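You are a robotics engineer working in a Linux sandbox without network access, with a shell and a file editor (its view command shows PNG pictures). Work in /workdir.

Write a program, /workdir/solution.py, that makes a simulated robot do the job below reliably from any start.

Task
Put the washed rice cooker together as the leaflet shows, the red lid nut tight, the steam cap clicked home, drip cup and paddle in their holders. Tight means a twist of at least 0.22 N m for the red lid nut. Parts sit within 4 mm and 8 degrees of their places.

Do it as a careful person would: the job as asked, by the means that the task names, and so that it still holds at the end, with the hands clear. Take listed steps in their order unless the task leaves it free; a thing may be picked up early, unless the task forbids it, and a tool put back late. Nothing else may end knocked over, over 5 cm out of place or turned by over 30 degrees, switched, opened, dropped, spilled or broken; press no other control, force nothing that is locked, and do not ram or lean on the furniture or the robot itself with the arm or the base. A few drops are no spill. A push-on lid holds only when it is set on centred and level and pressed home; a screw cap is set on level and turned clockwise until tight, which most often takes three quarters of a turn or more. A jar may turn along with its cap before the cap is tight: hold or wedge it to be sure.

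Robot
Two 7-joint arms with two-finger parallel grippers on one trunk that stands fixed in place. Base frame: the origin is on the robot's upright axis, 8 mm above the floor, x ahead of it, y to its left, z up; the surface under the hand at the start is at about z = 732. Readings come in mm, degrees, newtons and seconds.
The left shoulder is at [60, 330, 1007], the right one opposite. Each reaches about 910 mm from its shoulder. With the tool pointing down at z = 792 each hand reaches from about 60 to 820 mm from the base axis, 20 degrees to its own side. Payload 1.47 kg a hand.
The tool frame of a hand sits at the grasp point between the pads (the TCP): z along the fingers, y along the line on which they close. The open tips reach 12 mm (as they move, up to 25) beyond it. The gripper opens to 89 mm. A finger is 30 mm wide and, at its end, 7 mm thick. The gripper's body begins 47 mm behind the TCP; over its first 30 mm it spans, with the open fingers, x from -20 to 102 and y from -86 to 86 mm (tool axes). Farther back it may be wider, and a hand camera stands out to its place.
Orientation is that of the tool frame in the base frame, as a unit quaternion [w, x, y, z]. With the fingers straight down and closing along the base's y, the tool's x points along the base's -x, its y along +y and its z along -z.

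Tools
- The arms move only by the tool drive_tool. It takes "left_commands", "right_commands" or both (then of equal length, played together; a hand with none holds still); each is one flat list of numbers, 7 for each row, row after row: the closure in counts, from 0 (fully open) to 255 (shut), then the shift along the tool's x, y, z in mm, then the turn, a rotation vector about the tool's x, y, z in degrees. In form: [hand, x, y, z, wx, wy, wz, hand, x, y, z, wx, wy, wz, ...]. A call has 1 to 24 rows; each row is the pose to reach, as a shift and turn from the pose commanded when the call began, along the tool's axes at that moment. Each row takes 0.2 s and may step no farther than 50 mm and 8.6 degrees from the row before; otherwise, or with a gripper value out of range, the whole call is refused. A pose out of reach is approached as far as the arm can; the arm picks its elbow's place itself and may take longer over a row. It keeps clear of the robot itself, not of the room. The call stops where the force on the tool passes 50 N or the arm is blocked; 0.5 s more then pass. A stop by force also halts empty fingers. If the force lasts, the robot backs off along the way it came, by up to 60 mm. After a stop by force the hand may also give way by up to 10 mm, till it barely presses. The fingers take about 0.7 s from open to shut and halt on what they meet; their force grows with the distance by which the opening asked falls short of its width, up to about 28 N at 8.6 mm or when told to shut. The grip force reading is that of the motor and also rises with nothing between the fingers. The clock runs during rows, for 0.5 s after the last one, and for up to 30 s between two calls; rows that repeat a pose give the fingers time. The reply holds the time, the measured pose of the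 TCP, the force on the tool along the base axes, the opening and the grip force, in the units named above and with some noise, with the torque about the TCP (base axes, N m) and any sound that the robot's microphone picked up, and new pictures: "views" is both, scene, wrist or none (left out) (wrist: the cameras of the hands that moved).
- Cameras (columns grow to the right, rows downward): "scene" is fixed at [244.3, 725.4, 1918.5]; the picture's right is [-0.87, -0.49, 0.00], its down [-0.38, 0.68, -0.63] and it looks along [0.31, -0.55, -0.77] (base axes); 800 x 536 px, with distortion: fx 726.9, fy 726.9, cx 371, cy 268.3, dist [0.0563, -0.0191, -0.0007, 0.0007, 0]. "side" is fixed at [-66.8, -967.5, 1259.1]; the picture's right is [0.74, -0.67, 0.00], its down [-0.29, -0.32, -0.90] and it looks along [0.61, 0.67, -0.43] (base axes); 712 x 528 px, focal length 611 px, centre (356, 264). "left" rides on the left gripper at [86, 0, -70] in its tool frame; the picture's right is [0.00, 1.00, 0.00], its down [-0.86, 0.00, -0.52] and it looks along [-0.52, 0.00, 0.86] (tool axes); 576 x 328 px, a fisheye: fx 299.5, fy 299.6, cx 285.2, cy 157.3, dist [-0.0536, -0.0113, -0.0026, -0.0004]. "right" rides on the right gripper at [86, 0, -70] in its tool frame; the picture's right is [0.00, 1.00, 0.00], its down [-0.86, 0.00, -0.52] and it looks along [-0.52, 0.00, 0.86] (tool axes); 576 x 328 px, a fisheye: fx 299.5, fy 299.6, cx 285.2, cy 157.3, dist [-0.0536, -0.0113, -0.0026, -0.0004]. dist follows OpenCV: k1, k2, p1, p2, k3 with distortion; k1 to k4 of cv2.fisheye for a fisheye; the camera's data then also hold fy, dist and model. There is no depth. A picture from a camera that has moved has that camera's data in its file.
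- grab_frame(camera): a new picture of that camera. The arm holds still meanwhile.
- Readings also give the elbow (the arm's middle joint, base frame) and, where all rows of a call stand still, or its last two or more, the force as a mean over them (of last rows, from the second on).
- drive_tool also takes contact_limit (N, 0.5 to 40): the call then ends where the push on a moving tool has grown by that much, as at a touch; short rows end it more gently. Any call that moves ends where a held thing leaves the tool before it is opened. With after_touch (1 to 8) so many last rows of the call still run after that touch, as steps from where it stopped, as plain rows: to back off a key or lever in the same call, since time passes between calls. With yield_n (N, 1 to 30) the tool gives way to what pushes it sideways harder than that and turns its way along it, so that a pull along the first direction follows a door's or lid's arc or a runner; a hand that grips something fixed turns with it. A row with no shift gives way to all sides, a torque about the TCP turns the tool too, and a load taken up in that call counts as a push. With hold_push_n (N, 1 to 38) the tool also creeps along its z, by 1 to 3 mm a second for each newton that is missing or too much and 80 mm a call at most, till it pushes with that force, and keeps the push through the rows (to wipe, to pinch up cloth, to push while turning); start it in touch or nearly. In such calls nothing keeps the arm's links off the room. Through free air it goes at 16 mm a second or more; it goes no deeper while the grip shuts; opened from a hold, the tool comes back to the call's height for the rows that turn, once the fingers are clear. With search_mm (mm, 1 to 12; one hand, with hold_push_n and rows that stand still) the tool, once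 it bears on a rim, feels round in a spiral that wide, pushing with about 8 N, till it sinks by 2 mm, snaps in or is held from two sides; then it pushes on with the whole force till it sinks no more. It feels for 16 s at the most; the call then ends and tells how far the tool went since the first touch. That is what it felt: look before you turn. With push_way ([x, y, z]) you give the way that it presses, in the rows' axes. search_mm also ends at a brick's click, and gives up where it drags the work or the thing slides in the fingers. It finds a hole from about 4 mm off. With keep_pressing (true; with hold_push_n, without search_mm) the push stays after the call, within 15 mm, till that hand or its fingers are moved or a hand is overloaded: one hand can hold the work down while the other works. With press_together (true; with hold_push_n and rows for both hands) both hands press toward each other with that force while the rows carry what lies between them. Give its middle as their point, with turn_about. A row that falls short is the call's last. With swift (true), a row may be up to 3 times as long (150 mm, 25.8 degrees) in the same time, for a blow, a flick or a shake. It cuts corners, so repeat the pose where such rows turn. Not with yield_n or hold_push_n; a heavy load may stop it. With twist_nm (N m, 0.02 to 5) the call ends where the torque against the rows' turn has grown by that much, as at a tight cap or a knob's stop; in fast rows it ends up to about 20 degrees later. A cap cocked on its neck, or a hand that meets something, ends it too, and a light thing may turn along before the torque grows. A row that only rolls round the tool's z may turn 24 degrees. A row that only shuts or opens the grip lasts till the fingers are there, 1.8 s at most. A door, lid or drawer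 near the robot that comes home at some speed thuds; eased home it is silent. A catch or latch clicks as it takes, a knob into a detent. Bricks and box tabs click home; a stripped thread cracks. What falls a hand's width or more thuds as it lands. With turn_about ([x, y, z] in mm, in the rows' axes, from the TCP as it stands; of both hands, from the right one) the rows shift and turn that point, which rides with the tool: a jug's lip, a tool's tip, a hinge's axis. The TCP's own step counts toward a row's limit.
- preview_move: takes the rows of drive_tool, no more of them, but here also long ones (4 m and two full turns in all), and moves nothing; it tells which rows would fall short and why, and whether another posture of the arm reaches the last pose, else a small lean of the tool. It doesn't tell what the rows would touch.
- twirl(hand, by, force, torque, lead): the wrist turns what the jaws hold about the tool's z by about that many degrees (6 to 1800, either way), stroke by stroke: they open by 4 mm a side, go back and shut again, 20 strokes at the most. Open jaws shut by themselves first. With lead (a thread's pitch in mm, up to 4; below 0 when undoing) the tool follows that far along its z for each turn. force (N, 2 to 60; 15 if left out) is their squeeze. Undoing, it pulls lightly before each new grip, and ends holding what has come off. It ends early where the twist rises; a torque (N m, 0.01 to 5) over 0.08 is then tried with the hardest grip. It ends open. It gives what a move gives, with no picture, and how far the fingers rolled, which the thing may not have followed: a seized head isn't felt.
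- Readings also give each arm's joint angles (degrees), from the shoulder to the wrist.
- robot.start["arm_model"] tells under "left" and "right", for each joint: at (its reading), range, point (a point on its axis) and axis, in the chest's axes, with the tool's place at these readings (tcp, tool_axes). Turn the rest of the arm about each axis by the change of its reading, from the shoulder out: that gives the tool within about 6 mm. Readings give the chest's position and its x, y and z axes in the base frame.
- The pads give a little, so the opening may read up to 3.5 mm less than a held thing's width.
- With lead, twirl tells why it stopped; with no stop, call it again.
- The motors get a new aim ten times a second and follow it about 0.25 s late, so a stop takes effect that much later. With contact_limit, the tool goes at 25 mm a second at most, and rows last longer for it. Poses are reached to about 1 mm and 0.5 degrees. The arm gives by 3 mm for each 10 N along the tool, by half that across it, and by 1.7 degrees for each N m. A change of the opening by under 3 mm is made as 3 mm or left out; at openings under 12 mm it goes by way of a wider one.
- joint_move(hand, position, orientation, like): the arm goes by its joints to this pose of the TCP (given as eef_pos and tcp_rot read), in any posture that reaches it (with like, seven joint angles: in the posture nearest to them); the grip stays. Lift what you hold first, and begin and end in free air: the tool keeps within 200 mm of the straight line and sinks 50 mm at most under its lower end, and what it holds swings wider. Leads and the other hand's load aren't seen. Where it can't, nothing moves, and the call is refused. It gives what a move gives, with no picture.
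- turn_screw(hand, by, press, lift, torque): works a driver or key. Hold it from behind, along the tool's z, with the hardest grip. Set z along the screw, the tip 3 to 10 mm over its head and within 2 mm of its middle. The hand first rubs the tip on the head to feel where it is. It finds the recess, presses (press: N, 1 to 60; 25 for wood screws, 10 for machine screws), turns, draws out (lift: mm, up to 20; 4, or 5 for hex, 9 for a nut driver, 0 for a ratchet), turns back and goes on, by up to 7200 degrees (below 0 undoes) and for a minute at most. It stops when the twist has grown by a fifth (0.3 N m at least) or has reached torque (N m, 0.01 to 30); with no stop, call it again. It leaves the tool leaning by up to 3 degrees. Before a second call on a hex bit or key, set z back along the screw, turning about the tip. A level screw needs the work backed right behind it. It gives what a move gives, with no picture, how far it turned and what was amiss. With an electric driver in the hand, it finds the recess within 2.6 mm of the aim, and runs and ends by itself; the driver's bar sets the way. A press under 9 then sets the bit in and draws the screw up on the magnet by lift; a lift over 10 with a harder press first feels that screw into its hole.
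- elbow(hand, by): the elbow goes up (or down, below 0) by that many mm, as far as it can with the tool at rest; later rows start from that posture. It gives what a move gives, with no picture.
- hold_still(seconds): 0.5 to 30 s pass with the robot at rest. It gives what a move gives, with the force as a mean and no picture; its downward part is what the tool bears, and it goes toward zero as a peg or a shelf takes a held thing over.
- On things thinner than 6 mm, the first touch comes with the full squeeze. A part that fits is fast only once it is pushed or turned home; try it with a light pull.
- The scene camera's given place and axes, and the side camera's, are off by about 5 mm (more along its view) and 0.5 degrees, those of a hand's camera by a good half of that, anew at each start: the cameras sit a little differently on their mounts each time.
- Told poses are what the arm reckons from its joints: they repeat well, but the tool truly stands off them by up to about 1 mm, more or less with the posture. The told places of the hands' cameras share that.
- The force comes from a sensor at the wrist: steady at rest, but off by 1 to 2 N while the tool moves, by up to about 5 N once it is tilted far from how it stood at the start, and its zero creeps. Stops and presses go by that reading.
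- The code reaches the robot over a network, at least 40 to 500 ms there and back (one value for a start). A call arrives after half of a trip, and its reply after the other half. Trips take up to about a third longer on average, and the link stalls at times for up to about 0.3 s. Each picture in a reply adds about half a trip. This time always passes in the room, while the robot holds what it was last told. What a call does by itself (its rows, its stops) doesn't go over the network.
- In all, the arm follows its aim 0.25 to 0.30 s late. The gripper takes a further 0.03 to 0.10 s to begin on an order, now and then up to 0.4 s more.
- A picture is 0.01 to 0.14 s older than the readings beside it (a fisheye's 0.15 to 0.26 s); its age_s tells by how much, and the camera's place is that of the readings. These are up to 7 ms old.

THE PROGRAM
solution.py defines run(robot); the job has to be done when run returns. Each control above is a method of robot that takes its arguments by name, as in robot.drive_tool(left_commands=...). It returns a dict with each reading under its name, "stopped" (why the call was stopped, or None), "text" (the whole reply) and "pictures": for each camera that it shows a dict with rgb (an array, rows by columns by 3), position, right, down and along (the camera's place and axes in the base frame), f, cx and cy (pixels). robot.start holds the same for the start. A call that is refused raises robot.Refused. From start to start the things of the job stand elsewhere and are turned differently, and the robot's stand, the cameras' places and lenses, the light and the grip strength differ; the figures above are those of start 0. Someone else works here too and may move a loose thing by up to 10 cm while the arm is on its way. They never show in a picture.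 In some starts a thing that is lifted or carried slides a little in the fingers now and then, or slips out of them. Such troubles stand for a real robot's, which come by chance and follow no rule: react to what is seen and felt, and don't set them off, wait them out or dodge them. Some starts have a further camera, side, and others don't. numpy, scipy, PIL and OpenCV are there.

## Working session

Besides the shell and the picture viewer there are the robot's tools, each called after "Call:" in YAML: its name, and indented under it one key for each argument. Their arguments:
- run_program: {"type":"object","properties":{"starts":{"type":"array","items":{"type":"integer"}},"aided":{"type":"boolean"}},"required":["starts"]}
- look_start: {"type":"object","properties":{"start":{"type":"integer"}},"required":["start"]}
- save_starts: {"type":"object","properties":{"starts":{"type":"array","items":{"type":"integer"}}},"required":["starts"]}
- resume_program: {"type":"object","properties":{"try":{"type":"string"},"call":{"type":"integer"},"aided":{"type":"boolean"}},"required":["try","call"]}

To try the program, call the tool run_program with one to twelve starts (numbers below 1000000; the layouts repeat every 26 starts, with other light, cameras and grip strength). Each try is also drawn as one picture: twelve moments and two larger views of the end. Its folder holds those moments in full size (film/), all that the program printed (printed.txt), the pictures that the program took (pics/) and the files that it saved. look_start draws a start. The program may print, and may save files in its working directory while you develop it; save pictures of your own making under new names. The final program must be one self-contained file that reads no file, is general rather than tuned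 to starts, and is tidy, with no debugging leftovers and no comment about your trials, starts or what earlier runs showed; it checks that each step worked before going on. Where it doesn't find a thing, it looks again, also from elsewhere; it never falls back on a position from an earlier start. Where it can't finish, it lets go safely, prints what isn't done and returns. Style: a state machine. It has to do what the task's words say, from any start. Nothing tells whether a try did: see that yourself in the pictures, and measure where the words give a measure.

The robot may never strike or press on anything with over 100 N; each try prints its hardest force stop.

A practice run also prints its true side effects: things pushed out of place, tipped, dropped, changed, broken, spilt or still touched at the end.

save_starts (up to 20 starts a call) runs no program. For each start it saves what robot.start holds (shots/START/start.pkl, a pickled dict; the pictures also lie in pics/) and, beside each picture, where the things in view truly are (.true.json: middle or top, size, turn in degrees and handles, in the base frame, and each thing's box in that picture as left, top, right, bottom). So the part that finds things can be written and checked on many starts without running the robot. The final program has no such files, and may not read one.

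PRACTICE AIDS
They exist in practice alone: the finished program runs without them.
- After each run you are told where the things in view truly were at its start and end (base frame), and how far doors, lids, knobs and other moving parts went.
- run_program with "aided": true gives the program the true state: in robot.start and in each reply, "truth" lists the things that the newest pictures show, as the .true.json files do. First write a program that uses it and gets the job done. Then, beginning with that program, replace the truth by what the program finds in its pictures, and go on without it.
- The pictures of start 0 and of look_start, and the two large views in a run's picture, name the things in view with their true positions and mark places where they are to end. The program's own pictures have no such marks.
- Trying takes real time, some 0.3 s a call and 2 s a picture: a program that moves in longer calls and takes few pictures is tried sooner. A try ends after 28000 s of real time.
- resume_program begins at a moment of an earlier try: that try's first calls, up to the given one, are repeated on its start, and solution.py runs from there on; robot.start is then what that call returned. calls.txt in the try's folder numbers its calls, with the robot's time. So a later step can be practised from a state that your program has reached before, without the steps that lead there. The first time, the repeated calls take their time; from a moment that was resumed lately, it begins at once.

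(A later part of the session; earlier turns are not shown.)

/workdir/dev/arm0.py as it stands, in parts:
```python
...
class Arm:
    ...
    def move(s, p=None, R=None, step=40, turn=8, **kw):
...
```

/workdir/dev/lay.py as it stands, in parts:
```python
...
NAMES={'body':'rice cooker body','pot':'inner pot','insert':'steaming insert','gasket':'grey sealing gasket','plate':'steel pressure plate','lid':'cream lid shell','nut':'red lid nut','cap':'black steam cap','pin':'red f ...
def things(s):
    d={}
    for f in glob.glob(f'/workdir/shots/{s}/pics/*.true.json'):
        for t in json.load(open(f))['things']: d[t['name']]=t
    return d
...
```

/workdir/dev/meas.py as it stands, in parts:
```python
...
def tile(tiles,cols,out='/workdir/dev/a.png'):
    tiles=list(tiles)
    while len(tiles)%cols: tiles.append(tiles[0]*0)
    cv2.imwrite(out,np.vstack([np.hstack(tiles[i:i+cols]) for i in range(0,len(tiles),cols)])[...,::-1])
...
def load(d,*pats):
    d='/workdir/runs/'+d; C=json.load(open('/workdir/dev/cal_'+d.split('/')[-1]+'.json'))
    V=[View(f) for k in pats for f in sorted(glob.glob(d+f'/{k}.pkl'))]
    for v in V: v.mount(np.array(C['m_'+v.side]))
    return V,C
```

```bash
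mkdir -p /workdir/src && cd /workdir/src && cat > a_geom.py <<'E'
"""Puts the washed rice cooker together, part by part, in the order of its leaflet.

Lengths are in mm, angles in degrees, forces in N. A pose is a 4 x 4 matrix in the base frame.
"""
import itertools
import math
from dataclasses import dataclass, field

import cv2
import numpy as np
from scipy.spatial.transform import Rotation


# ---------------------------------------------------------------- geometry

def vec(*values):
    return np.array(values, float)


UP = vec(0, 0, 1)


def norm(v):
    return np.linalg.norm(v, axis=-1)


def unit(v):
    return v / (norm(v)[..., None] + 1e-12)


def rotation(turn):
    return Rotation.from_rotvec(turn, degrees=True).as_matrix()


def turn_of(matrix):
    return Rotation.from_matrix(matrix[..., :3, :3]).as_rotvec(degrees=True)


def frame(place=(0, 0, 0), turn=(0, 0, 0)):
    pose = np.eye(4)
    pose[:3, :3], pose[:3, 3] = rotation(turn), place
    return pose


def spin(angle):
    return frame(turn=(0, 0, angle))


def shifted(pose, shift):
    moved = pose.copy()
    moved[..., :3, 3] += shift
    return moved


def apply(pose, points):
    return np.asarray(points, float) @ pose[:3, :3].T + pose[:3, 3]


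def bearing(v):
    return np.degrees(np.arctan2(v[..., 1], v[..., 0]))


def wrap(angle):
    return (angle + 180) % 360 - 180


def tilt_of(pose):
    return math.degrees(math.acos(np.clip(pose[2, 2], -1, 1)))


def tool(heading, lean):
    """Fingers down and tipped by lean towards heading, which is the camera's side."""
    return spin(heading) @ frame(turn=(0, -lean, 0)) @ frame(turn=(180, 0, 0))


inv = np.linalg.inv


class Trouble(Exception):
    """A step did not work out."""


@dataclass
class Tube:
    outer: float
    low: float
    high: float
    inner: float = -1e3
    at: tuple = (0, 0)

    def distance(self, p):
        r = np.hypot(p[..., 0] - self.at[0], p[..., 1] - self.at[1])
        return outside(np.maximum(r - self.outer, self.inner - r),
                       np.maximum(p[..., 2] - self.high, self.low - p[..., 2]))

    def outline(self):
        angles = np.linspace(0, 2 * math.pi, 6 + int(self.outer / 6), endpoint=False)
        return [(self.at[0] + self.outer * math.cos(a), self.at[1] + self.outer * math.sin(a), z)
                for a in angles for z in (self.low, self.high)]


@dataclass
class Box:
    x: tuple
    y: tuple
    z: tuple

    def distance(self, p):
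        return outside(*(np.maximum(p[..., i] - high, low - p[..., i])
                         for i, (low, high) in enumerate((self.x, self.y, self.z))))

    def outline(self):
        return list(itertools.product(*(np.linspace(low, high, 2 + int((high - low) / 45))
                                        for low, high in (self.x, self.y, self.z))))


def outside(*gaps):
    gaps = np.stack(gaps)
    return np.sqrt((np.maximum(gaps, 0) ** 2).sum(0)) + np.minimum(gaps.max(0), 0)


E
cat > b_kit.py <<'E'
# ---------------------------------------------------------------- the kit
# Each thing is described standing upright, with its foot at z = 0 and x pointing away from the user.

ROUND = tuple(range(0, 360, 15))
TWOFOLD = (0, 180)


@dataclass
class Hold:
    """A family of grips: the pads close on width round point, and stay above point's height."""
    point: tuple
    width: float
    headings: tuple
    leans: tuple
    play: float = 14
    cost: float = 0
    rest: np.ndarray = field(default_factory=frame)


@dataclass
class Part:
    label: str
    solids: list
    turns: tuple = (0,)
    holds: list = ()
    host: str = None
    seat: np.ndarray = None
    entry: float = 0
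    draw: float = 0
    rests: list = field(default_factory=lambda: [frame()])


PADDLE_FLAT = frame((-85, 0, 5), (0, 90, 0))

KIT = {
    'body': Part(
        'cooker body',
        [Tube(107, 0, 124.5, 81), Tube(90, 0, 33), Box((95, 108), (-18, 18), (120, 149)),
         Box((-125, -90), (-56, 56), (0, 100)), Box((-30, 30), (100, 144), (0, 70)),
         Box((-33, 33), (-139, -100), (0, 70))]),
    'block': Part(
        'draining block',
        [Box((-65, 65), (-50, 50), (0, 22)), Box((26, 44), (-35, 35), (0, 42))]),
    'pot': Part(
        'inner pot',
        [Tube(79, 0, 94, 75), Tube(88, 90, 94.5, 75), Tube(79, 0, 3),
         Box((-19.5, 19.5), (94, 106), (88, 112)), Box((-19.5, 19.5), (-106, -94), (88, 112))],
        TWOFOLD, [Hold((0, 100, 96.5), 12, TWOFOLD, range(0, 91, 10))],
        'body', frame((0, 0, 33)), entry=92),
    'insert': Part(
        'steaming insert',
        [Tube(69, 0, 16), Tube(8, 16, 62)],
        ROUND, [Hold((0, 0, 38), 16, (0,), (0, 8, 15, 22))],
        'pot', frame((0, 0, 3)), entry=92),
    'gasket': Part(
        'sealing gasket',
        [Tube(87.5, 8, 14, 70.5), Tube(74, 0, 14, 70.5)],
        ROUND, [Hold((0, 79, 2), 17, TWOFOLD, (0, 15, 30))],
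        'pot', frame((0, 0, 86.5)), entry=8),
    'plate': Part(
        'pressure plate',
        [Tube(87, 0, 9), Tube(7, 9, 47), Tube(4.6, 9, 53, at=(52, 0)), Box((85, 106), (-8, 8), (6, 9))],
        (0,), [Hold((0, 0, 12), 14, ROUND, (0, 15, 30, 45, 55, 65))],
        'body', frame((0, 0, 127.5)), entry=16),
    'lid': Part(
        'lid shell',
        [Tube(88, 0, 24), Box((-56, -44), (-25, 25), (24, 40))],
        (0,), [Hold((-50, 0, 25.5), 12, (90, 270), (0, 15, -15, 30))],
        'plate', frame((0, 0, 9)), entry=44),
    'nut': Part(
        'red lid nut',
        [Tube(20.5, 0, 24)],
        ROUND, [Hold((0, 0, 5), 41, (0,), (0, 15, 30, 45))],
        'lid', frame((0, 0, 24)), entry=14),
    'cap': Part(
        'steam cap',
        [Tube(19, 13, 26), Tube(9, 0, 13)],
        ROUND, [Hold((0, 0, 15), 38, (0,), (0, 15, 30, 45, 55))],
        'lid', frame((12, -52, 11)), entry=13, draw=13),
    'pin': Part(
        'float pin',
        [Tube(7, 17, 30), Tube(5, 0, 17)],
        ROUND, [Hold((0, 0, 19), 14, (0,), (0, 15, 30, 45, 55))],
        'lid', frame((12, 52, 7)), entry=17, draw=17),
    'weight': Part(
        'pressure weight',
        [Tube(13, 0, 26)],
        ROUND, [Hold((0, 0, 6), 26, (0,), (0, 15, 30, 45))],
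        'lid', frame((52, 0, 26)), entry=18),
    'paddle': Part(
        'rice paddle',
        [Box((-3, 3), (-28, 28), (0, 70)), Box((-5, 5), (-10, 10), (70, 165))],
        TWOFOLD, [Hold((0, 0, 125), 20, (0,), (0, -45, 45, 20))],
        'body', frame((0, -130.5, 35), (0, 0, 90)), entry=35, draw=37, rests=[PADDLE_FLAT]),
    'cup': Part(
        'drip cup',
        [Box((-25, 25), (9.5, 11), (0, 48)), Box((-25, 25), (-11, -9.5), (0, 48))],
        TWOFOLD, [Hold((0, 0, 37), 50, (90,), (0, 15, 30, 45, 60)), Hold((0, 0, 37), 22, (0,), (0, 15, 30, 45, 60, 70)),
                  Hold((0, 10.2, 37), 1.5, TWOFOLD, (0, 15, 30), play=8, cost=1)],
        'body', frame((0, 128, 35)), entry=35),
}
ORDER = [name for name, part in KIT.items() if part.host]


E
cat > d_arm.py <<'E'
# ---------------------------------------------------------------- the arms

OPEN = 88.8
CAMERA_AT = vec(86, 0, -70)


def tip_reach(opening):
    """How far the fingertips stand beyond the TCP: they swing forward as they close."""
    return math.sqrt(55 ** 2 - (opening / 2 - 9) ** 2) - 30.5


def hand_spheres(opening):
    """The hand as spheres (x, y, z, radius) in the tool frame."""
    tip, pad = tip_reach(opening), opening / 2
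    finger = [(x, pad + 4, tip - back, 4) for x in (-12, 0, 12) for back in (3, 14)]
    finger += [(x, pad + 6, tip - 28, 6) for x in (-10, 10)]
    finger += [(x, y, z, r) for x in (-10, 10) for y, z, r in
               ((pad + 10, tip - 45, 8), (pad + 24, tip - 60, 10), (pad / 2 + 45, -68, 16))]
    spheres = finger + [(x, -y, z, r) for x, y, z, r in finger]
    spheres += [(0, y, -68, 22) for y in (-24, 0, 24)]
    spheres += [(0, 0, -112, 42), (48, 0, -92, 24), (86, 0, -68, 23), (88, 0, -95, 25), (-38, 0, -148, 36),
                (0, 0, -165, 48), (0, 0, -215, 50), (0, 0, -260, 50)]
    return np.array(spheres, float)


class Chain:
    """Kinematics of one arm, for many postures at once."""

    def __init__(self, start, side):
        model = start['arm_model'][side]
        chest = shifted(frame(), start['chest position'])
        chest[:3, :3] = np.transpose(start['chest axes'])
        self.zero = vec(*model['at'])
        self.low, self.high = np.transpose(model['range'])
        self.points = apply(chest, model['point'])
        self.axes = unit(np.array(model['axis']) @ chest[:3, :3].T)
        self.tool = chest @ frame(model['tcp'], turn_of(np.transpose(model['tool_axes'])))
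        self.shoulder = self.points[0]

    def forward(self, joints):
        """Tool poses, and a point and the direction of each joint's axis."""
        pose = np.tile(np.eye(4), (len(joints), 1, 1))
        points, axes = [], []
        for point, axis, angle in zip(self.points, self.axes, (joints - self.zero).T):
            points.append(pose[:, :3, :3] @ point + pose[:, :3, 3])
            axes.append(pose[:, :3, :3] @ axis)
            step = np.tile(np.eye(4), (len(joints), 1, 1))
            step[:, :3, :3] = rotation(angle[:, None] * axis)
            step[:, :3, 3] = point - step[:, :3, :3] @ point
            pose = pose @ step
        return pose @ self.tool, np.stack(points, 1), np.stack(axes, 1)

    def solve(self, poses, seed=None):
        """Elbow-up joint angles for the poses, and how strained each is (inf: out of reach)."""
        poses = np.asarray(poses)
        joints = np.zeros((len(poses), 7)) + (vec(0, 10, 0, 90, 0, 60, 0) if seed is None else seed)
        if seed is None:
            joints[:, 0] = self.axes[0, 2] * bearing(poses[:, :3, 3] - 200 * poses[:, :3, 2] - self.shoulder)
        ease = vec(1, 1, .05, 1, 1, 1, 3)
        for _ in range(45):
            now, points, axes = self.forward(joints)
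            miss = np.c_[poses[:, :3, 3] - now[:, :3, 3],
                         200 * np.radians(turn_of(poses[:, :3, :3] @ now[:, :3, :3].transpose(0, 2, 1)))]
            if norm(miss).max() < .05:
                break
            slopes = np.concatenate([np.cross(axes, now[:, None, :3, 3] - points), 200 * axes], 2)
            eased = slopes * ease[:, None]
            step = eased @ np.linalg.solve(slopes.transpose(0, 2, 1) @ eased + 50 * np.eye(6), miss[..., None])
            step = np.degrees(step[..., 0])
            step *= np.minimum(1, 15 / (np.abs(step[:, :6]).max(1, keepdims=True) + 1e-9))
            joints += step
            joints[:, 6] = wrap(joints[:, 6])
            joints[:, :6] = np.clip(joints[:, :6], self.low[:6], self.high[:6])
        reach = norm(points[:, 5] - self.shoulder)
        room = np.minimum(joints - self.low, self.high - joints).min(1)
        strain = (np.maximum(reach - 590, 0) / 35) ** 2 + (np.maximum(300 - reach, 0) / 50) ** 2 \
            + (joints[:, 4] / 90) ** 2 + (joints[:, 6] / 130) ** 2 + (np.maximum(joints[:, 5] - 110, 0) / 30) ** 2
        return joints, np.where((norm(miss) < .5) & (reach < 643) & (room > 6), strain, np.inf)


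E
cat > e_plan.py <<'E'
# ---------------------------------------------------------------- planning

@dataclass
class Grip:
    pose: np.ndarray
    width: float
    opening: float
    cost: float


@dataclass
class Stance:
    """An arm's posture with which it has a grip on a part that lies at pose."""
    pose: np.ndarray
    joints: np.ndarray
    cost: float


@dataclass
class Move:
    side: str
    grip: Grip
    pick: Stance
    put: Stance
    final: bool = False

    @property
    def cost(self):
        return self.grip.cost + self.pick.cost + self.put.cost


def grips_of(part):
    grips = []
    for hold in part.holds:
        for heading, lean in itertools.product(hold.headings, hold.leans):
            hand, tip = tool(heading, lean), tip_reach(hold.width)
            bite = apply(hand, (-13 * np.clip(lean / 40, -1, 1), 0, tip - max(abs(lean) - 50, 0) * .35))
            bite[2] = apply(hand, [(-15, 0, tip), (15, 0, tip)])[:, 2].min()
            pose = inv(hold.rest) @ shifted(hand, hold.point - bite)
            grips.append(Grip(pose, hold.width, hold.width + hold.play, hold.cost + (lean / 45) ** 2))
    return grips


class World:
    """Where the table and the things are believed to be."""

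    def __init__(self, chains):
        self.chains = chains
        self.table = None
        self.poses = {}

    def gap(self, points, skip=(), extra=None):
        """Distance of each point from the nearest thing."""
        gap = np.full(points.shape[:-1], 150.0)
        for name, pose in {**self.poses, **(extra or {})}.items():
            near = norm(points - pose[:3, 3]) < 290
            if name not in skip and near.any():
                local = apply(inv(pose), points[near])
                gap[near] = np.min([gap[near]] + [solid.distance(local) for solid in KIT[name].solids], 0)
        return gap

    def arm_gap(self, side, joints, opening, skip=(), extra=None):
        """Room round hand and forearm in each posture; bulky links count as a little larger."""
        poses, points, _ = self.chains[side].forward(joints)
        spheres = hand_spheres(opening)
        centres = spheres[:, :3] @ poses[:, :3, :3].transpose(0, 2, 1) + poses[:, None, :3, 3]
        forearm = points[:, 5:6] + np.linspace(0, 1, 5)[:, None] * (points[:, 3:4] - points[:, 5:6])
        centres, radii = np.concatenate([centres, forearm], 1), np.r_[spheres[:, 3], [55] * 5]
        gap = np.minimum(self.gap(centres, skip, extra), centres[..., 2] - self.table) - radii
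        return (gap * np.where(radii < 7, 3, 1)).min(1)

    def stances(self, name, side, grip, poses):
        """The best way, if any, to have this grip on the part at one of the poses."""
        part, chain = KIT[name], self.chains[side]
        options = np.array([pose @ spin(turn) for pose in poses for turn in part.turns])
        owner = np.repeat(np.arange(len(poses)), len(part.turns))
        hands = options @ grip.pose
        keep = (hands[:, 2, 2] < .05) & (norm(hands[:, :3, 3] - 247 * hands[:, :3, 2] - chain.shoulder) < 720)
        if not keep.any():
            return None
        options, owner = options[keep], owner[keep]
        joints, cost = chain.solve(hands[keep])
        for i in np.unique(owner[np.isfinite(cost)]):
            some = (owner == i) & np.isfinite(cost)
            gap = self.arm_gap(side, joints[some], grip.opening, extra={name: poses[i]})
            cost[some] += np.where(gap > 1, 4 / np.maximum(gap, 1), np.inf)
        best = cost.argmin()
        return Stance(options[best], joints[best], cost[best]) if np.isfinite(cost[best]) else None

    def direct(self, name, start, goals):
        moves = []
        for side, grip in itertools.product(self.chains, grips_of(KIT[name])):
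            pick = self.stances(name, side, grip, [start])
            put = pick and self.stances(name, side, grip, goals)
            if put:
                moves.append(Move(side, grip, pick, put))
        return min(moves, key=lambda move: move.cost, default=None)


E
cd /workdir && cat > dev/p1.py <<'E'
import sys,time,pickle; sys.path.insert(0,'/workdir/dev')
exec(''.join(open('/workdir/src/'+f).read() for f in('a_geom.py','b_kit.py','d_arm.py','e_plan.py')))
from lay import things,NAMES
np.set_printoptions(precision=0,suppress=True,linewidth=200)
OFF={'body':(8.5,-2.5,0),'plate':(-9.5,0,0)}
def tpose(n,t): return frame((*t['centre'][:2],t['foot_top_z'][0]),(0,0,t['yaw']+90))@frame(OFF.get(n,(0,0,0)))
def world(s):
    st=pickle.load(open(f'/workdir/shots/{s}/start.pkl','rb')); d=things(s)
    w=World({k:Chain(st,k) for k in('left','right')})
    w.poses={n:tpose(n,d[k]) for n,k in NAMES.items() if k in d}; w.table=w.poses['body'][2,3]
    if 'block' not in w.poses: w.poses['block']=w.poses['paddle']@frame((-35,0,-5))
    return w
if __name__=='__main__':
  for s in range(int(sys.argv[1]),int(sys.argv[2])):
    w=world(s); o=[]; t=time.time()
    for n in ORDER:
        goal=w.poses[KIT[n].host]@KIT[n].seat
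        m=w.direct(n,w.poses[n],[goal]) if n in w.poses else None
        o.append(f'{n}:{m.side[0]}{180-tilt_of(m.grip.pose):.0f}/{m.cost:.0f}' if m else f'{n}:--')
        w.poses[n]=goal
    print(s,*o,'%.1f'%(time.time()-t))
E
python dev/p1.py 0 13 > /tmp/a & python dev/p1.py 13 26 >/tmp/b; wait; cat /tmp/a /tmp/b
```

```text
0 pot:l40/3 insert:r15/0 gasket:-- plate:r30/1 lid:r15/3 nut:l45/2 cap:r30/2 pin:l30/2 weight:r15/1 paddle:-- cup:-- 1.1
1 pot:l40/3 insert:r22/1 gasket:-- plate:r30/2 lid:r15/3 nut:r15/1 cap:l45/2 pin:l30/2 weight:r30/1 paddle:-- cup:-- 0.8
2 pot:l40/4 insert:r22/1 gasket:-- plate:r30/1 lid:r15/3 nut:r15/1 cap:l45/3 pin:l30/2 weight:l45/2 paddle:-- cup:-- 1.0
3 pot:l40/2 insert:r8/0 gasket:-- plate:r15/1 lid:r15/3 nut:r15/1 cap:r30/2 pin:l45/2 weight:r30/1 paddle:-- cup:r0/3 1.2
4 pot:l50/3 insert:r8/0 gasket:-- plate:r15/1 lid:r15/3 nut:r15/1 cap:r30/2 pin:l45/2 weight:r15/1 paddle:-- cup:-- 1.4
5 pot:l20/2 insert:r8/0 gasket:-- plate:r15/1 lid:r15/3 nut:r15/1 cap:r30/2 pin:l30/2 weight:r30/1 paddle:-- cup:-- 1.2
6 pot:l40/4 insert:r8/0 gasket:-- plate:r30/1 lid:r15/3 nut:r15/1 cap:l30/1 pin:l30/2 weight:l30/1 paddle:l45/5 cup:-- 1.1
7 pot:l30/3 insert:r15/0 gasket:-- plate:r15/1 lid:r15/3 nut:r0/0 cap:l45/2 pin:l30/2 weight:l45/2 paddle:-- cup:r0/2 1.1
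8 pot:l40/3 insert:r8/0 gasket:-- plate:r15/1 lid:r15/3 nut:r30/1 cap:r30/2 pin:l30/2 weight:l45/2 paddle:-- cup:-- 1.1
9 pot:l30/2 insert:l8/0 gasket:-- plate:r30/1 lid:r15/3 nut:r15/1 cap:l15/1 pin:l15/1 weight:r30/1 paddle:l45/4 cup:-- 1.1
10 pot:l40/3 insert:r8/0 gasket:-- plate:r30/2 lid:r15/3 nut:r30/1 cap:l45/2 pin:l30/2 weight:l45/2 paddle:-- cup:-- 0.9
11 pot:l40/2 insert:r8/0 gasket:-- plate:r30/1 lid:r15/3 nut:r0/0 cap:r30/2 pin:r30/2 weight:r30/1 paddle:r45/5 cup:-- 1.2
12 pot:l40/3 insert:r8/0 gasket:-- plate:r15/1 lid:r15/3 nut:r30/1 cap:r30/2 pin:r30/2 weight:r15/1 paddle:r45/5 cup:-- 1.0
13 pot:l30/2 insert:r8/0 gasket:-- plate:r30/2 lid:r15/3 nut:r0/0 cap:r30/2 pin:l30/2 weight:r30/1 paddle:-- cup:-- 1.0
14 pot:l40/4 insert:l15/1 gasket:-- plate:r45/3 lid:r15/3 nut:r15/1 cap:l30/2 pin:l15/2 weight:l30/1 paddle:l45/4 cup:-- 0.7
15 pot:l40/4 insert:l8/0 gasket:-- plate:r45/3 lid:r15/3 nut:l15/1 cap:l15/1 pin:l30/2 weight:l15/1 paddle:l20/3 cup:-- 0.9
16 pot:l20/2 insert:r8/0 gasket:-- plate:r30/1 lid:r15/3 nut:r15/1 cap:l45/2 pin:l30/2 weight:l45/2 paddle:-- cup:-- 1.1
17 pot:l40/4 insert:l8/0 gasket:-- plate:r30/2 lid:r15/3 nut:l15/1 cap:l30/1 pin:l15/2 weight:r15/1 paddle:l45/4 cup:-- 0.9
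18 pot:l40/2 insert:r8/0 gasket:-- plate:r15/1 lid:r15/3 nut:l30/1 cap:l45/3 pin:l30/3 weight:r30/1 paddle:-- cup:-- 1.1
19 pot:l40/3 insert:r8/0 gasket:-- plate:r30/1 lid:r15/3 nut:r15/1 cap:r55/4 pin:l45/3 weight:r45/2 paddle:-- cup:-- 1.0
20 pot:l30/2 insert:r15/1 gasket:-- plate:r30/1 lid:r15/3 nut:r15/1 cap:l45/2 pin:l45/2 weight:l45/2 paddle:-- cup:-- 1.2
21 pot:l40/3 insert:r8/0 gasket:-- plate:r30/1 lid:r15/3 nut:r30/1 cap:l45/3 pin:l45/2 weight:l45/2 paddle:-- cup:-- 1.1
22 pot:l40/3 insert:r15/0 gasket:-- plate:r30/1 lid:r15/3 nut:r15/1 cap:l45/2 pin:l30/2 weight:l45/2 paddle:-- cup:-- 1.1
23 pot:l40/4 insert:r8/0 gasket:-- plate:r30/3 lid:r15/3 nut:l15/1 cap:l30/2 pin:l15/2 weight:l30/1 paddle:l45/6 cup:-- 0.9
24 pot:l30/2 insert:r15/0 gasket:-- plate:r30/1 lid:r15/3 nut:r15/1 cap:r30/2 pin:l30/2 weight:r45/2 paddle:-- cup:-- 1.0
25 pot:l30/3 insert:r8/0 gasket:-- plate:r30/1 lid:r15/3 nut:r30/1 cap:l45/2 pin:l30/2 weight:l45/2 paddle:-- cup:-- 1.0
```

```bash
cd /workdir/src && cat >> d_arm.py <<'E'
class Arm:
    """One arm: its latest readings, the pose that it was last told, and its moves."""

    def __init__(self, robot, side):
        self.robot, self.side = robot, side
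        self.chain = Chain(robot.start, side)
        self.closure = 0
        self.read(robot.start)
        self.aim = self.pose

    def read(self, reply):
        w, x, y, z = reply[self.side + '_tcp_rot']
        self.pose = frame(reply[self.side + '_eef_pos'], Rotation.from_quat([x, y, z, w]).as_rotvec(degrees=True))
        self.joints = vec(*reply[self.side + '_joint angles'])
        self.force = vec(*reply[self.side + '_contact_force'])
        self.torque = vec(*reply[self.side + '_wrist_torque'])
        self.width = reply[self.side + '_width']
        self.stopped, self.text = reply['stopped'], reply['text']

    def drive(self, poses, **options):
        rows = [[self.closure, *step[:3, 3], *turn_of(step)] for step in inv(self.aim) @ np.array(poses)]
        self.read(self.robot.drive_tool(**{self.side + '_commands': np.ravel(rows).tolist()}, **options))
        self.aim = self.pose if self.stopped else poses[-1]

    def glide(self, goal, stride=20, twist=6, **options):
        """Goes straight to goal; tells whether it got there without a stop."""
        start = self.aim
        shift, turn = (goal - start)[:3, 3], turn_of(inv(start) @ goal)
        count = max(1, math.ceil(max(norm(shift) / stride, norm(turn) / twist)))
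        poses = [shifted(start @ frame(turn=turn * t), shift * t) for t in np.arange(1, count + 1) / count]
        for first in range(0, count, 24):
            self.drive(poses[first:first + 24], **options)
            if self.stopped:
                return False
        return True

    def nudge(self, shift, stride=20, **options):
        return self.glide(shifted(self.aim, shift), stride, **options)

    def settle(self, goal, point):
        """Works off the joints' friction until the readings put point (tool frame) where goal has it."""
        for gain in (.8, .6, .5, .5, .5):
            miss, turn = apply(goal, point) - apply(self.pose, point), turn_of(inv(self.pose) @ goal)
            if norm(miss[:2]) < .35 and abs(miss[2]) < .8 and norm(turn) < .6:
                return
            aim = self.aim @ frame(point, turn * gain * (norm(turn) > .3)) @ frame(-vec(*point))
            self.glide(shifted(aim, miss * gain))

    def swing(self, pose, joints):
        x, y, z, w = Rotation.from_matrix(pose[:3, :3]).as_quat().tolist()
        self.read(self.robot.joint_move(hand=self.side, position=pose[:3, 3].tolist(),
                                        orientation=[w, x, y, z], like=joints.tolist()))
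        self.aim = self.pose if self.stopped else pose

    def fingers(self, opening):
        self.closure = round(float(np.clip(255 * (1 - opening / OPEN), 0, 255)))
        self.drive([self.aim])

    def rest(self):
        self.read(self.robot.hold_still(seconds=.5))


E
cat >> e_plan.py <<'E'
    def route(self, arm, goal, joints, load=None):
        """Waypoints (pose, joints) of a low way to goal that keeps the arm and its load (name, pose in hand) clear."""
        chain, opening = arm.chain, min(arm.width, OPEN)
        skip = load[:1] if load else ()

        def room(postures):
            gap = self.arm_gap(arm.side, postures, opening, skip)
            if load:
                hull = apply(load[1], [p for solid in KIT[load[0]].solids for p in solid.outline()])
                points = np.array([apply(pose, hull) for pose in chain.forward(postures)[0]])
                gap = np.minimum(gap, np.minimum(self.gap(points, skip), points[..., 2] - self.table).min(1))
            return gap

        def raised(pose, seed):
            """The pose itself and some above it, drawn towards the shoulder where they are out of reach."""
            inward = unit((chain.shoulder - pose[:3, 3]) * (1, 1, 0))
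            found = [(0, pose, seed)]
            for rise in (40, 90, 140, 200, 270):
                poses = [shifted(pose, rise * UP + back * inward) for back in (0, 12, 30, 60, 110)]
                postures, strain = chain.solve(poses, found[-1][2])
                found += [(rise, poses[i], postures[i]) for i in np.flatnonzero(np.isfinite(strain))[:1]]
            return found

        ends = room(np.array([arm.joints, joints]))
        pairs = sorted(itertools.product(raised(arm.pose, arm.joints), raised(goal, joints)),
                       key=lambda pair: sum(rise + 30 * (rise > 0) for rise, _, _ in pair))
        for margin in (22, 8):
            for (rise, *out), (fall, *over) in pairs:
                way = [out] * (rise > 0) + [over] * (fall > 0) + [(goal, joints)]
                stops = [arm.joints] + [posture for _, posture in way]
                path = np.vstack([np.linspace(a, b, 3 + int(np.abs(b - a).max() / 2.5))
                                  for a, b in zip(stops, stops[1:])])
                places = chain.forward(path)[0][:, :2, 3]
                needed = np.minimum(ends[0] - 4 + .1 * norm(places - places[0]),
                                    ends[1] - 4 + .1 * norm(places - places[-1]))
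                if (room(path) > np.minimum(needed, margin)).all():
                    return way
        raise Trouble('no clear way for the %s arm' % arm.side)


E
python - <<'E'
import re
s=open('/workdir/src/e_plan.py').read()
s=s.replace("default=None)\n\n\n    def route","default=None)\n\n    def route")
open('/workdir/src/e_plan.py','w').write(s)
s=open('/workdir/src/b_kit.py').read()
s=s.replace("Hold((0, 79, 2), 17","Hold((0, 79, 6.5), 17")
open('/workdir/src/b_kit.py','w').write(s)
E
cd /workdir && python - <<'E'
import pickle
st=pickle.load(open('shots/0/start.pkl','rb'))
open('dev/model.py','w').write('ARM_MODEL=%r\n'%({k:st[k] for k in('arm_model',)},))
print(st.keys())
E
cat > dev/x0.py <<'E'
import pickle, time
np.set_printoptions(precision=1, suppress=True, linewidth=200)
NAMES={'body':'rice cooker body','pot':'inner pot','insert':'steaming insert','gasket':'grey sealing gasket','plate':'steel pressure plate','lid':'cream lid shell','nut':'red lid nut','cap':'black steam cap','pin':'red float pin','weight':'pressure weight','paddle':'rice paddle','cup':'drip cup','block':'draining block'}
SHORT={v:k for k,v in NAMES.items()}
OFF={'body':(8.5,-2.5,0),'plate':(-9.5,0,0)}
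def tpose(n,t): return frame((*t['centre'][:2],t['foot_top_z'][0]),(0,0,t['yaw']+90))@frame(OFF.get(n,(0,0,0)))
class X:
    def __init__(s, robot):
        s.robot = robot; s.k = 0; s.T = {}; s.quiet = False
        if 'arm_model' not in robot.start: robot.start.update(ARM_MODEL)
        s.arms = {k: Arm(robot, k) for k in ('left', 'right')}
        for a in s.arms.values(): a.closure = 0 if a.width > 86 else 255
        s.w = World({k: a.chain for k, a in s.arms.items()})
        s.truth(robot.start)
        if robot.start['time'] > 0:
            for c in ('scene', 'left', 'right'): s.truth(robot.grab_frame(camera=c))
        s.w.table = s.w.poses['body'][2, 3]
        if 'block' not in s.w.poses: s.w.poses['block'] = s.w.poses['paddle'] @ frame((-35, 0, -5))
    def truth(s, r):
        for t in r.get('truth', []):
            n = SHORT.get(t['name'])
            if n: s.T[n] = t; s.w.poses[n] = tpose(n, t)
    def snap(s, a, tag, n=None):
        a.rest(); r = s.robot.grab_frame(camera=a.side); s.truth(r); s.k += 1
        r = dict(r); r.update(hand=a.pose, width=a.width, side=a.side, poses=dict(s.w.poses), table=s.w.table)
        pickle.dump(r, open('%02d_%s.pkl' % (s.k, tag), 'wb'))
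        if n:
            t = s.T[n]; rel = inv(s.w.poses['body']) @ s.w.poses[n]
            print('   truth', tag, 'seen' if any(x['name'] == NAMES[n] for x in r.get('truth', [])) else 'UNSEEN', t['centre'], t['yaw'], 'tilt', t['tilt'], 'in body', rel[:3, 3], '%.0f' % bearing(rel[:3, 0]), 'F', a.force, 'T', a.torque.tolist(), 'w', a.width)
    def show(s, a, tag): print(' ', tag, a.pose[:3, 3], 'F', a.force, 'w', a.width, (a.stopped or '')[:90], *[l for l in a.text.split('\n') if 'sound' in l or 'heard' in l])
    def travel(s, a, goal, seed=None, load=None):
        q, c = a.chain.solve([goal], seed)
        if not np.isfinite(c[0]): print('  unreachable?', q)
        way = s.w.route(a, goal, q[0], load); print('  way', [p[:3, 3].round().tolist() for p, _ in way])
        for p, q in way:
            a.swing(p, q)
            if a.stopped: s.show(a, 'STOP')
    def park(s, a):
        k = 1 if a.side == 'left' else -1; goal = shifted(tool(20 * k, 20), (400, 460 * k, 1080))
        if norm((goal - a.pose)[:3, 3]) > 10: s.travel(a, goal)
    def pick(s, n, m):
        a = s.arms[m.side]; s.park(s.arms['left' if m.side == 'right' else 'right'])
        print(n, m.side, 'lean %.0f' % (180 - tilt_of(m.grip.pose)), m.pick.joints, m.put.joints)
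        turn = inv(s.w.poses[n]) @ m.pick.pose
        if a.width < 86: a.fingers(OPEN)
        for k in range(3):
            g = s.w.poses[n] @ turn @ m.grip.pose
            s.travel(a, shifted(g, 45 * UP - 25 * g[:3, 2]), m.pick.joints); s.snap(a, n + '_hover', n)
            g2 = s.w.poses[n] @ turn @ m.grip.pose
            if norm((g2 - g)[:3, 3]) < 6: break
            print('  MOVED')
        g = g2
        a.fingers(m.grip.opening); a.glide(shifted(g, 32 * UP)); a.settle(shifted(g, 32 * UP), (0, 0, 20))
        a.nudge(-32 * UP, 5, contact_limit=4); s.show(a, 'down')
        if not a.stopped: a.settle(g, (0, 0, 20))
        a.fingers(0); s.show(a, 'shut'); held = inv(a.pose) @ s.w.poses[n] @ turn
        a.nudge((KIT[n].draw + 15) * UP, 5); s.show(a, 'lift'); s.snap(a, n + '_held', n)
        print('   in hand shift', (s.w.poses[n] @ turn - a.pose @ held)[:3, 3])
        s.turn = turn
        return a, held
    def bring(s, n, a, held, m):
        part = KIT[n]; goal = m.put.pose @ inv(held); hover = shifted(goal, (part.entry + 14) * UP)
        s.travel(a, hover, m.put.joints, (n, held)); a.settle(hover, held[:3, 3]); s.snap(a, n + '_over', n)
        d = (s.w.poses[n] - a.pose @ held)[:3, 3]; print('   in hand shift', d)
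        if norm(d[:2]) > 1.3: goal = shifted(goal, -d * (1, 1, 0)); hover = shifted(hover, -d * (1, 1, 0)); a.glide(hover); a.settle(hover, held[:3, 3])
        return goal
    def lower(s, n, a, goal, extra=25, limits=(3, 7)):
        for lim in limits:
            a.nudge(((goal - a.pose)[2, 3] - extra) * UP, 4, contact_limit=lim); s.show(a, 'lower'); print('   off', (a.pose - goal)[:3, 3])
        s.snap(a, n + '_down', n)
    def release(s, n, a, m, up=50):
        a.fingers(m.grip.opening); s.show(a, 'open'); a.nudge(up * UP, 10); a.fingers(OPEN); s.snap(a, n + '_after', n)
    def do(s, n, up=50):
        m = s.w.direct(n, s.w.poses[n], [s.w.poses[KIT[n].host] @ KIT[n].seat])
        a, held = s.pick(n, m); goal = s.bring(n, a, held, m); s.lower(n, a, goal); s.release(n, a, m, up)
E
cat > dev/x1.py <<'E'
def run(robot):
    x = X(robot)
    for n in ('pot', 'insert', 'gasket', 'plate', 'lid'): x.do(n, 110 if n == 'insert' else 60)
E
cat > dev/mk.sh <<'E'
cd /workdir; cat src/a_geom.py src/b_kit.py src/d_arm.py src/e_plan.py dev/model.py dev/x0.py dev/$1 > solution.py; python -c "import solution"
E
bash dev/mk.sh x1.py
```

```text
dict_keys(['stopped', 'text', 'time', 'left_eef_pos', 'left_tcp_rot', 'left_contact_force', 'left_wrist_torque', 'left_width', 'left_grasp_force', 'left_joint angles', 'left_elbow', 'right_eef_pos', 'right_tcp_rot', 'right_contact_force', 'right_wrist_torque', 'right_width', 'right_grasp_force', 'right_joint angles', 'right_elbow', 'chest position', 'chest axes', 'pictures', 'arm_model'])
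```

Call:
run_program:
  starts: [3,9]
  aided: true

```text
start 3: the program ran to its end; ended at 218 s after 149 calls; force stops 0; side effects: none; picture: runs/008_start3/film.png
truly, at the start (base frame, mm): rice cooker body middle [674.0, -238.0, 817.0], turned -98.0 degrees; inner pot middle [835.0, 19.0, 799.0], turned -99.0 degrees; steaming insert middle [614.0, 25.0, 774.0], turned -106.0 degrees; grey sealing gasket middle [469.0, -468.0, 750.0], turned -101.0 degrees; steel pressure plate middle [776.0, -526.0, 769.0], turned -99.0 degrees; cream lid shell middle [514.0, -705.0, 763.0], turned -100.0 degrees; pressure weight middle [693.0, 123.0, 756.0], turned -71.0 degrees; red float pin middle [602.0, 288.0, 763.0], turned -95.0 degrees; drip cup middle [690.0, -666.0, 767.0], turned -73.0 degrees; rice paddle middle [674.0, 257.0, 830.0], turned -95.0 degrees; red lid nut middle [539.0, 179.0, 755.0], turned -109.0 degrees; black steam cap middle [604.0, 243.0, 766.0], turned -95.0 degrees; draining block middle [640.0, 260.0, 764.0], turned -95.0 degrees
truly, at the end (base frame, mm): rice cooker body middle [674.0, -238.0, 817.0], turned -98.0 degrees; inner pot middle [680.0, -243.0, 834.0], turned -98.0 degrees; steaming insert middle [680.0, -242.0, 813.0], turned -113.0 degrees; grey sealing gasket middle [680.0, -242.0, 873.0], turned -68.0 degrees; steel pressure plate middle [692.0, -242.0, 907.0], turned -96.0 degrees; cream lid shell middle [674.0, -241.0, 934.0], turned -96.0 degrees; pressure weight middle [693.0, 123.0, 756.0], turned -71.0 degrees; red float pin middle [602.0, 288.0, 763.0], turned -95.0 degrees; drip cup middle [690.0, -666.0, 767.0], turned -73.0 degrees; rice paddle middle [674.0, 257.0, 830.0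], turned -95.0 degrees; red lid nut middle [539.0, 179.0, 755.0], turned -109.0 degrees; black steam cap middle [604.0, 243.0, 766.0], turned -95.0 degrees
0.02, 0.0] w 14.0
   in hand shift [-0.2  0.2 -0.6]
  way [[765.0, -524.0, 998.0], [680.0, -241.0, 940.0]]
   truth plate_over seen [691.0, -242.0, 922.0] -97.0 tilt 1 in body [ -0.6   0.7 151. ] 1 F [ 0.3  0.  -2.3] T [0.01, 0.03, 0.01] w 14.0
   in hand shift [-0.8  0.6 -6.2]
  lower [ 680.7 -241.   924.2] F [-0.1 -0.3 -2.2] w 14.0 stopped in row 6 (right hand): the force on the tool changed by as much as was asked; the 
   off [ 0.5  0.2 14.3]
  lower [ 681.1 -240.7  924. ] F [-0.1 -0.3 -0.7] w 14.0 stopped in row 3 (right hand): the force on the tool changed by as much as was asked; the 
   off [ 0.9  0.5 14.1]
   truth plate_down seen [692.0, -242.0, 907.0] -96.0 tilt 4 in body [  0.4   0.7 131. ] 2 F [-0.1 -0.1 -0.5] T [0.02, 0.01, 0.03] w 14.0
  open [ 681.1 -240.7  924. ] F [ 0.1 -0.2 -0.3] w 28.3 
   truth plate_after seen [692.0, -242.0, 907.0] -96.0 tilt 4 in body [  0.4   0.7 130. ] 2 F [ 0.  -0.3 -0.4] T [0.05, -0.02, 0.02] w 88.8
lid right lean 15 [-46.7  33.3   0.2  99.3  14.2  57.3  44.7] [ 3.9 20.6  0.2 97.1 16.9 60.8 92. ]
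  way [[463.0, -704.0, 865.0]]
   truth lid_hover seen [514.0, -705.0, 763.0] -100.0 tilt 0 in body [-101.9 -482.2    0. ] -2 F [ 0.1  0.  -0.6] T [0.02, 0.0, 0.02] w 88.8
  down [ 464.6 -697.7  796. ] F [ 0.3 -0.1 -0.2] w 25.5 
  shut [ 464.4 -697.7  796.2] F [ 0.   0.  -0.2] w 14.0 
  lift [ 464.2 -697.8  811.2] F [ 0.1 -0.2 -2.4] w 14.0 
   truth lid_held seen [515.0, -705.0, 778.0] -100.0 tilt 0 in body [-101.  -482.1   14. ] -2 F [ 0.1  0.  -2.3] T [0.03, 0.08, 0.02] w 14.0
   in hand shift [ 1.3  0.1 -0.8]
  way [[464.0, -698.0, 851.0], [633.0, -237.0, 1083.0], [633.0, -237.0, 993.0]]
   truth lid_over seen [684.0, -241.0, 960.0] -96.0 tilt 0 in body [  1.8   0.9 197. ] 2 F [ 0.2  0.  -2.1] T [0.03, 0.09, 0.03] w 14.0
   in hand shift [ 1.2 -0.1  0. ]
  lower [ 631.7 -237.9  988.7] F [ 0.4  0.2 -2. ] w 14.0 stopped in row 3 (right hand): the force on the tool changed by as much as was asked; the 
   off [-0.9 -0.7 53.5]
  lower [ 632.4 -237.9  983.3] F [ 0.   0.  -0.1] w 14.5 stopped in row 5 (right hand): the force on the tool changed by as much as was asked; the 
   off [-0.2 -0.7 48.1]
   truth lid_down seen [685.0, -242.0, 953.0] -96.0 tilt 3 in body [  2.9   0.1 186. ] 2 F [-0.5  0.3  1.6] T [0.02, -0.22, 0.05] w 14.5
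  open [ 632.1 -237.4  982.6] F [ 0.4  0.  -0.3] w 25.5 
   truth lid_after seen [674.0, -241.0, 934.0] -96.0 tilt 21 in body [ -8.1  -0.5 139. ] 2 F [ 0.2  0.2 -0.3] T [0.0, 0.01, 0.02] w 88.8

start 9: the program ran to its end; ended at 197 s after 140 calls; force stops 0; side effects: none; picture: runs/008_start9/film.png
truly, at the start (base frame, mm): rice cooker body middle [655.0, 2.0, 822.0], turned -81.0 degrees; inner pot middle [830.0, 288.0, 804.0], turned -85.0 degrees; steaming insert middle [613.0, 243.0, 779.0], turned -93.0 degrees; grey sealing gasket middle [618.0, -267.0, 755.0], turned -88.0 degrees; steel pressure plate middle [822.0, -257.0, 774.0], turned -85.0 degrees; cream lid shell middle [652.0, -493.0, 768.0], turned -56.0 degrees; pressure weight middle [467.0, 221.0, 761.0], turned -104.0 degrees; red float pin middle [549.0, 529.0, 768.0], turned -87.0 degrees; drip cup middle [870.0, -419.0, 772.0], turned -99.0 degrees; rice paddle middle [624.0, 508.0, 835.0], turned -87.0 degrees; red lid nut middle [450.0, 307.0, 759.0], turned -95.0 degrees; black steam cap middle [557.0, 484.0, 770.0], turned -87.0 degrees
truly, at the end (base frame, mm): rice cooker body middle [655.0, 2.0, 822.0], turned -81.0 degrees; inner pot middle [664.0, -1.0, 839.0], turned -82.0 degrees; steaming insert middle [664.0, -2.0, 818.0], turned -127.0 degrees; grey sealing gasket middle [664.0, 0.0, 878.0], turned -66.0 degrees; steel pressure plate middle [673.0, 3.0, 905.0], turned -81.0 degrees; cream lid shell middle [664.0, 1.0, 908.0], turned -81.0 degrees; pressure weight middle [467.0, 221.0, 761.0], turned -104.0 degrees; red float pin middle [549.0, 529.0, 768.0], turned -87.0 degrees; drip cup middle [870.0, -419.0, 772.0], turned -99.0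 degrees; rice paddle middle [624.0, 508.0, 835.0], turned -87.0 degrees; red lid nut middle [450.0, 307.0, 759.0], turned -95.0 degrees; black steam cap middle [557.0, 484.0, 770.0], turned -87.0 degrees; draining block middle [590.0, 506.0, 769.0], turned -87.0 degrees
7.8   14. ] -4 F [-0.6 -0.4 -2.1] T [0.04, -0.07, 0.01] w 13.6
   in hand shift [-0.3  1.2 -0.7]
  way [[809.0, -259.0, 1003.0], [660.0, -1.0, 946.0]]
   truth plate_over seen [673.0, 3.0, 932.0] -82.0 tilt 0 in body [ -0.1   0.8 156. ] -1 F [-0.6 -0.6 -2. ] T [0.06, -0.06, 0.03] w 13.6
   in hand shift [-0.2  0.8 -1.4]
  lower [660.5  -1.  921.5] F [-0.8 -1.1 -2. ] w 13.6 stopped in row 9 (right hand): the force on the tool changed by as much as was asked; the 
   off [ 0.3 -0.4  5.4]
  lower [661.   -1.  921.1] F [-0.5 -1.5 -0.1] w 13.6 stopped in row 3 (right hand): the force on the tool changed by as much as was asked; the 
   off [ 0.8 -0.4  5. ]
   truth plate_down seen [673.0, 3.0, 907.0] -81.0 tilt 1 in body [ -0.1   0.7 131. ] 0 F [ 0.2 -2.2 -0.2] T [0.08, -0.12, -0.14] w 13.6
  open [659.9   0.3 921.1] F [-0.6 -0.8  0.2] w 28.0 
   truth plate_after seen [673.0, 3.0, 906.0] -81.0 tilt 1 in body [ -0.1   0.7 130. ] 0 F [-0.9 -0.7  0. ] T [0.09, -0.11, 0.03] w 88.8
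lid right lean 15 [-22.4  42.5   0.2  82.2   8.8  68.1  29.5] [ 25.3  31.7   0.2  79.9  15.8  64.9 100.2]
  way [[615.0, -528.0, 870.0]]
   truth lid_hover seen [652.0, -493.0, 768.0] -56.0 tilt 0 in body [ -88.9 -485.9    0. ] 25 F [-0.4 -0.3  0.3] T [0.03, -0.05, -0.01] w 88.8
  down [ 611.3 -522.2  800.5] F [-0.5 -0.4  0.5] w 26.4 
  shut [ 611.2 -522.3  800.7] F [-0.9 -0.3  1.5] w 14.0 
  lift [ 611.2 -522.4  816. ] F [-0.8 -0.4 -1.3] w 14.0 
   truth lid_held seen [653.0, -492.0, 783.0] -56.0 tilt 0 in body [ -87.8 -485.1   15. ] 25 F [-0.6 -0.3 -1.4] T [-0.02, -0.02, -0.01] w 14.0
   in hand shift [ 1.1  1.  -0.6]
  way [[614.0, -8.0, 1088.0], [614.0, -8.0, 998.0]]
   truth lid_over seen [664.0, 1.0, 965.0] -81.0 tilt 0 in body [  0.2   0.1 197. ] 0 F [-0.6 -0.4 -1.7] T [0.03, -0.01, -0.01] w 14.0
   in hand shift [ 0.5  0.1 -0. ]
  lower [614.1  -8.5 940.3] F [-0.4 -0.3  0.4] w 14.0 stopped in row 17 (right hand): the force on the tool changed by as much as was asked; the
   off [-0.2 -0.7  0.6]
  lower [614.2  -8.5 940.3] F [-0.6 -0.7  0.5] w 14.0 stopped in row 3 (right hand): the force on the tool changed by as much as was asked; the 
   off [-0.1 -0.7  0.6]
   truth lid_down seen [664.0, 1.0, 907.0] -81.0 tilt 0 in body [  0.2   0.1 139. ] 0 F [-0.8 -1.   0.4] T [0.17, -0.07, -0.02] w 14.0
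  open [614.2  -8.4 940.3] F [-0.5 -0.4  0.3] w 26.4 
   truth lid_after seen [664.0, 1.0, 908.0] -81.0 tilt 0 in body [  0.2   0.1 140. ] 0 F [-0.5 -0.4 -0.1] T [0.05, -0.06, -0.01] w 88.8
```

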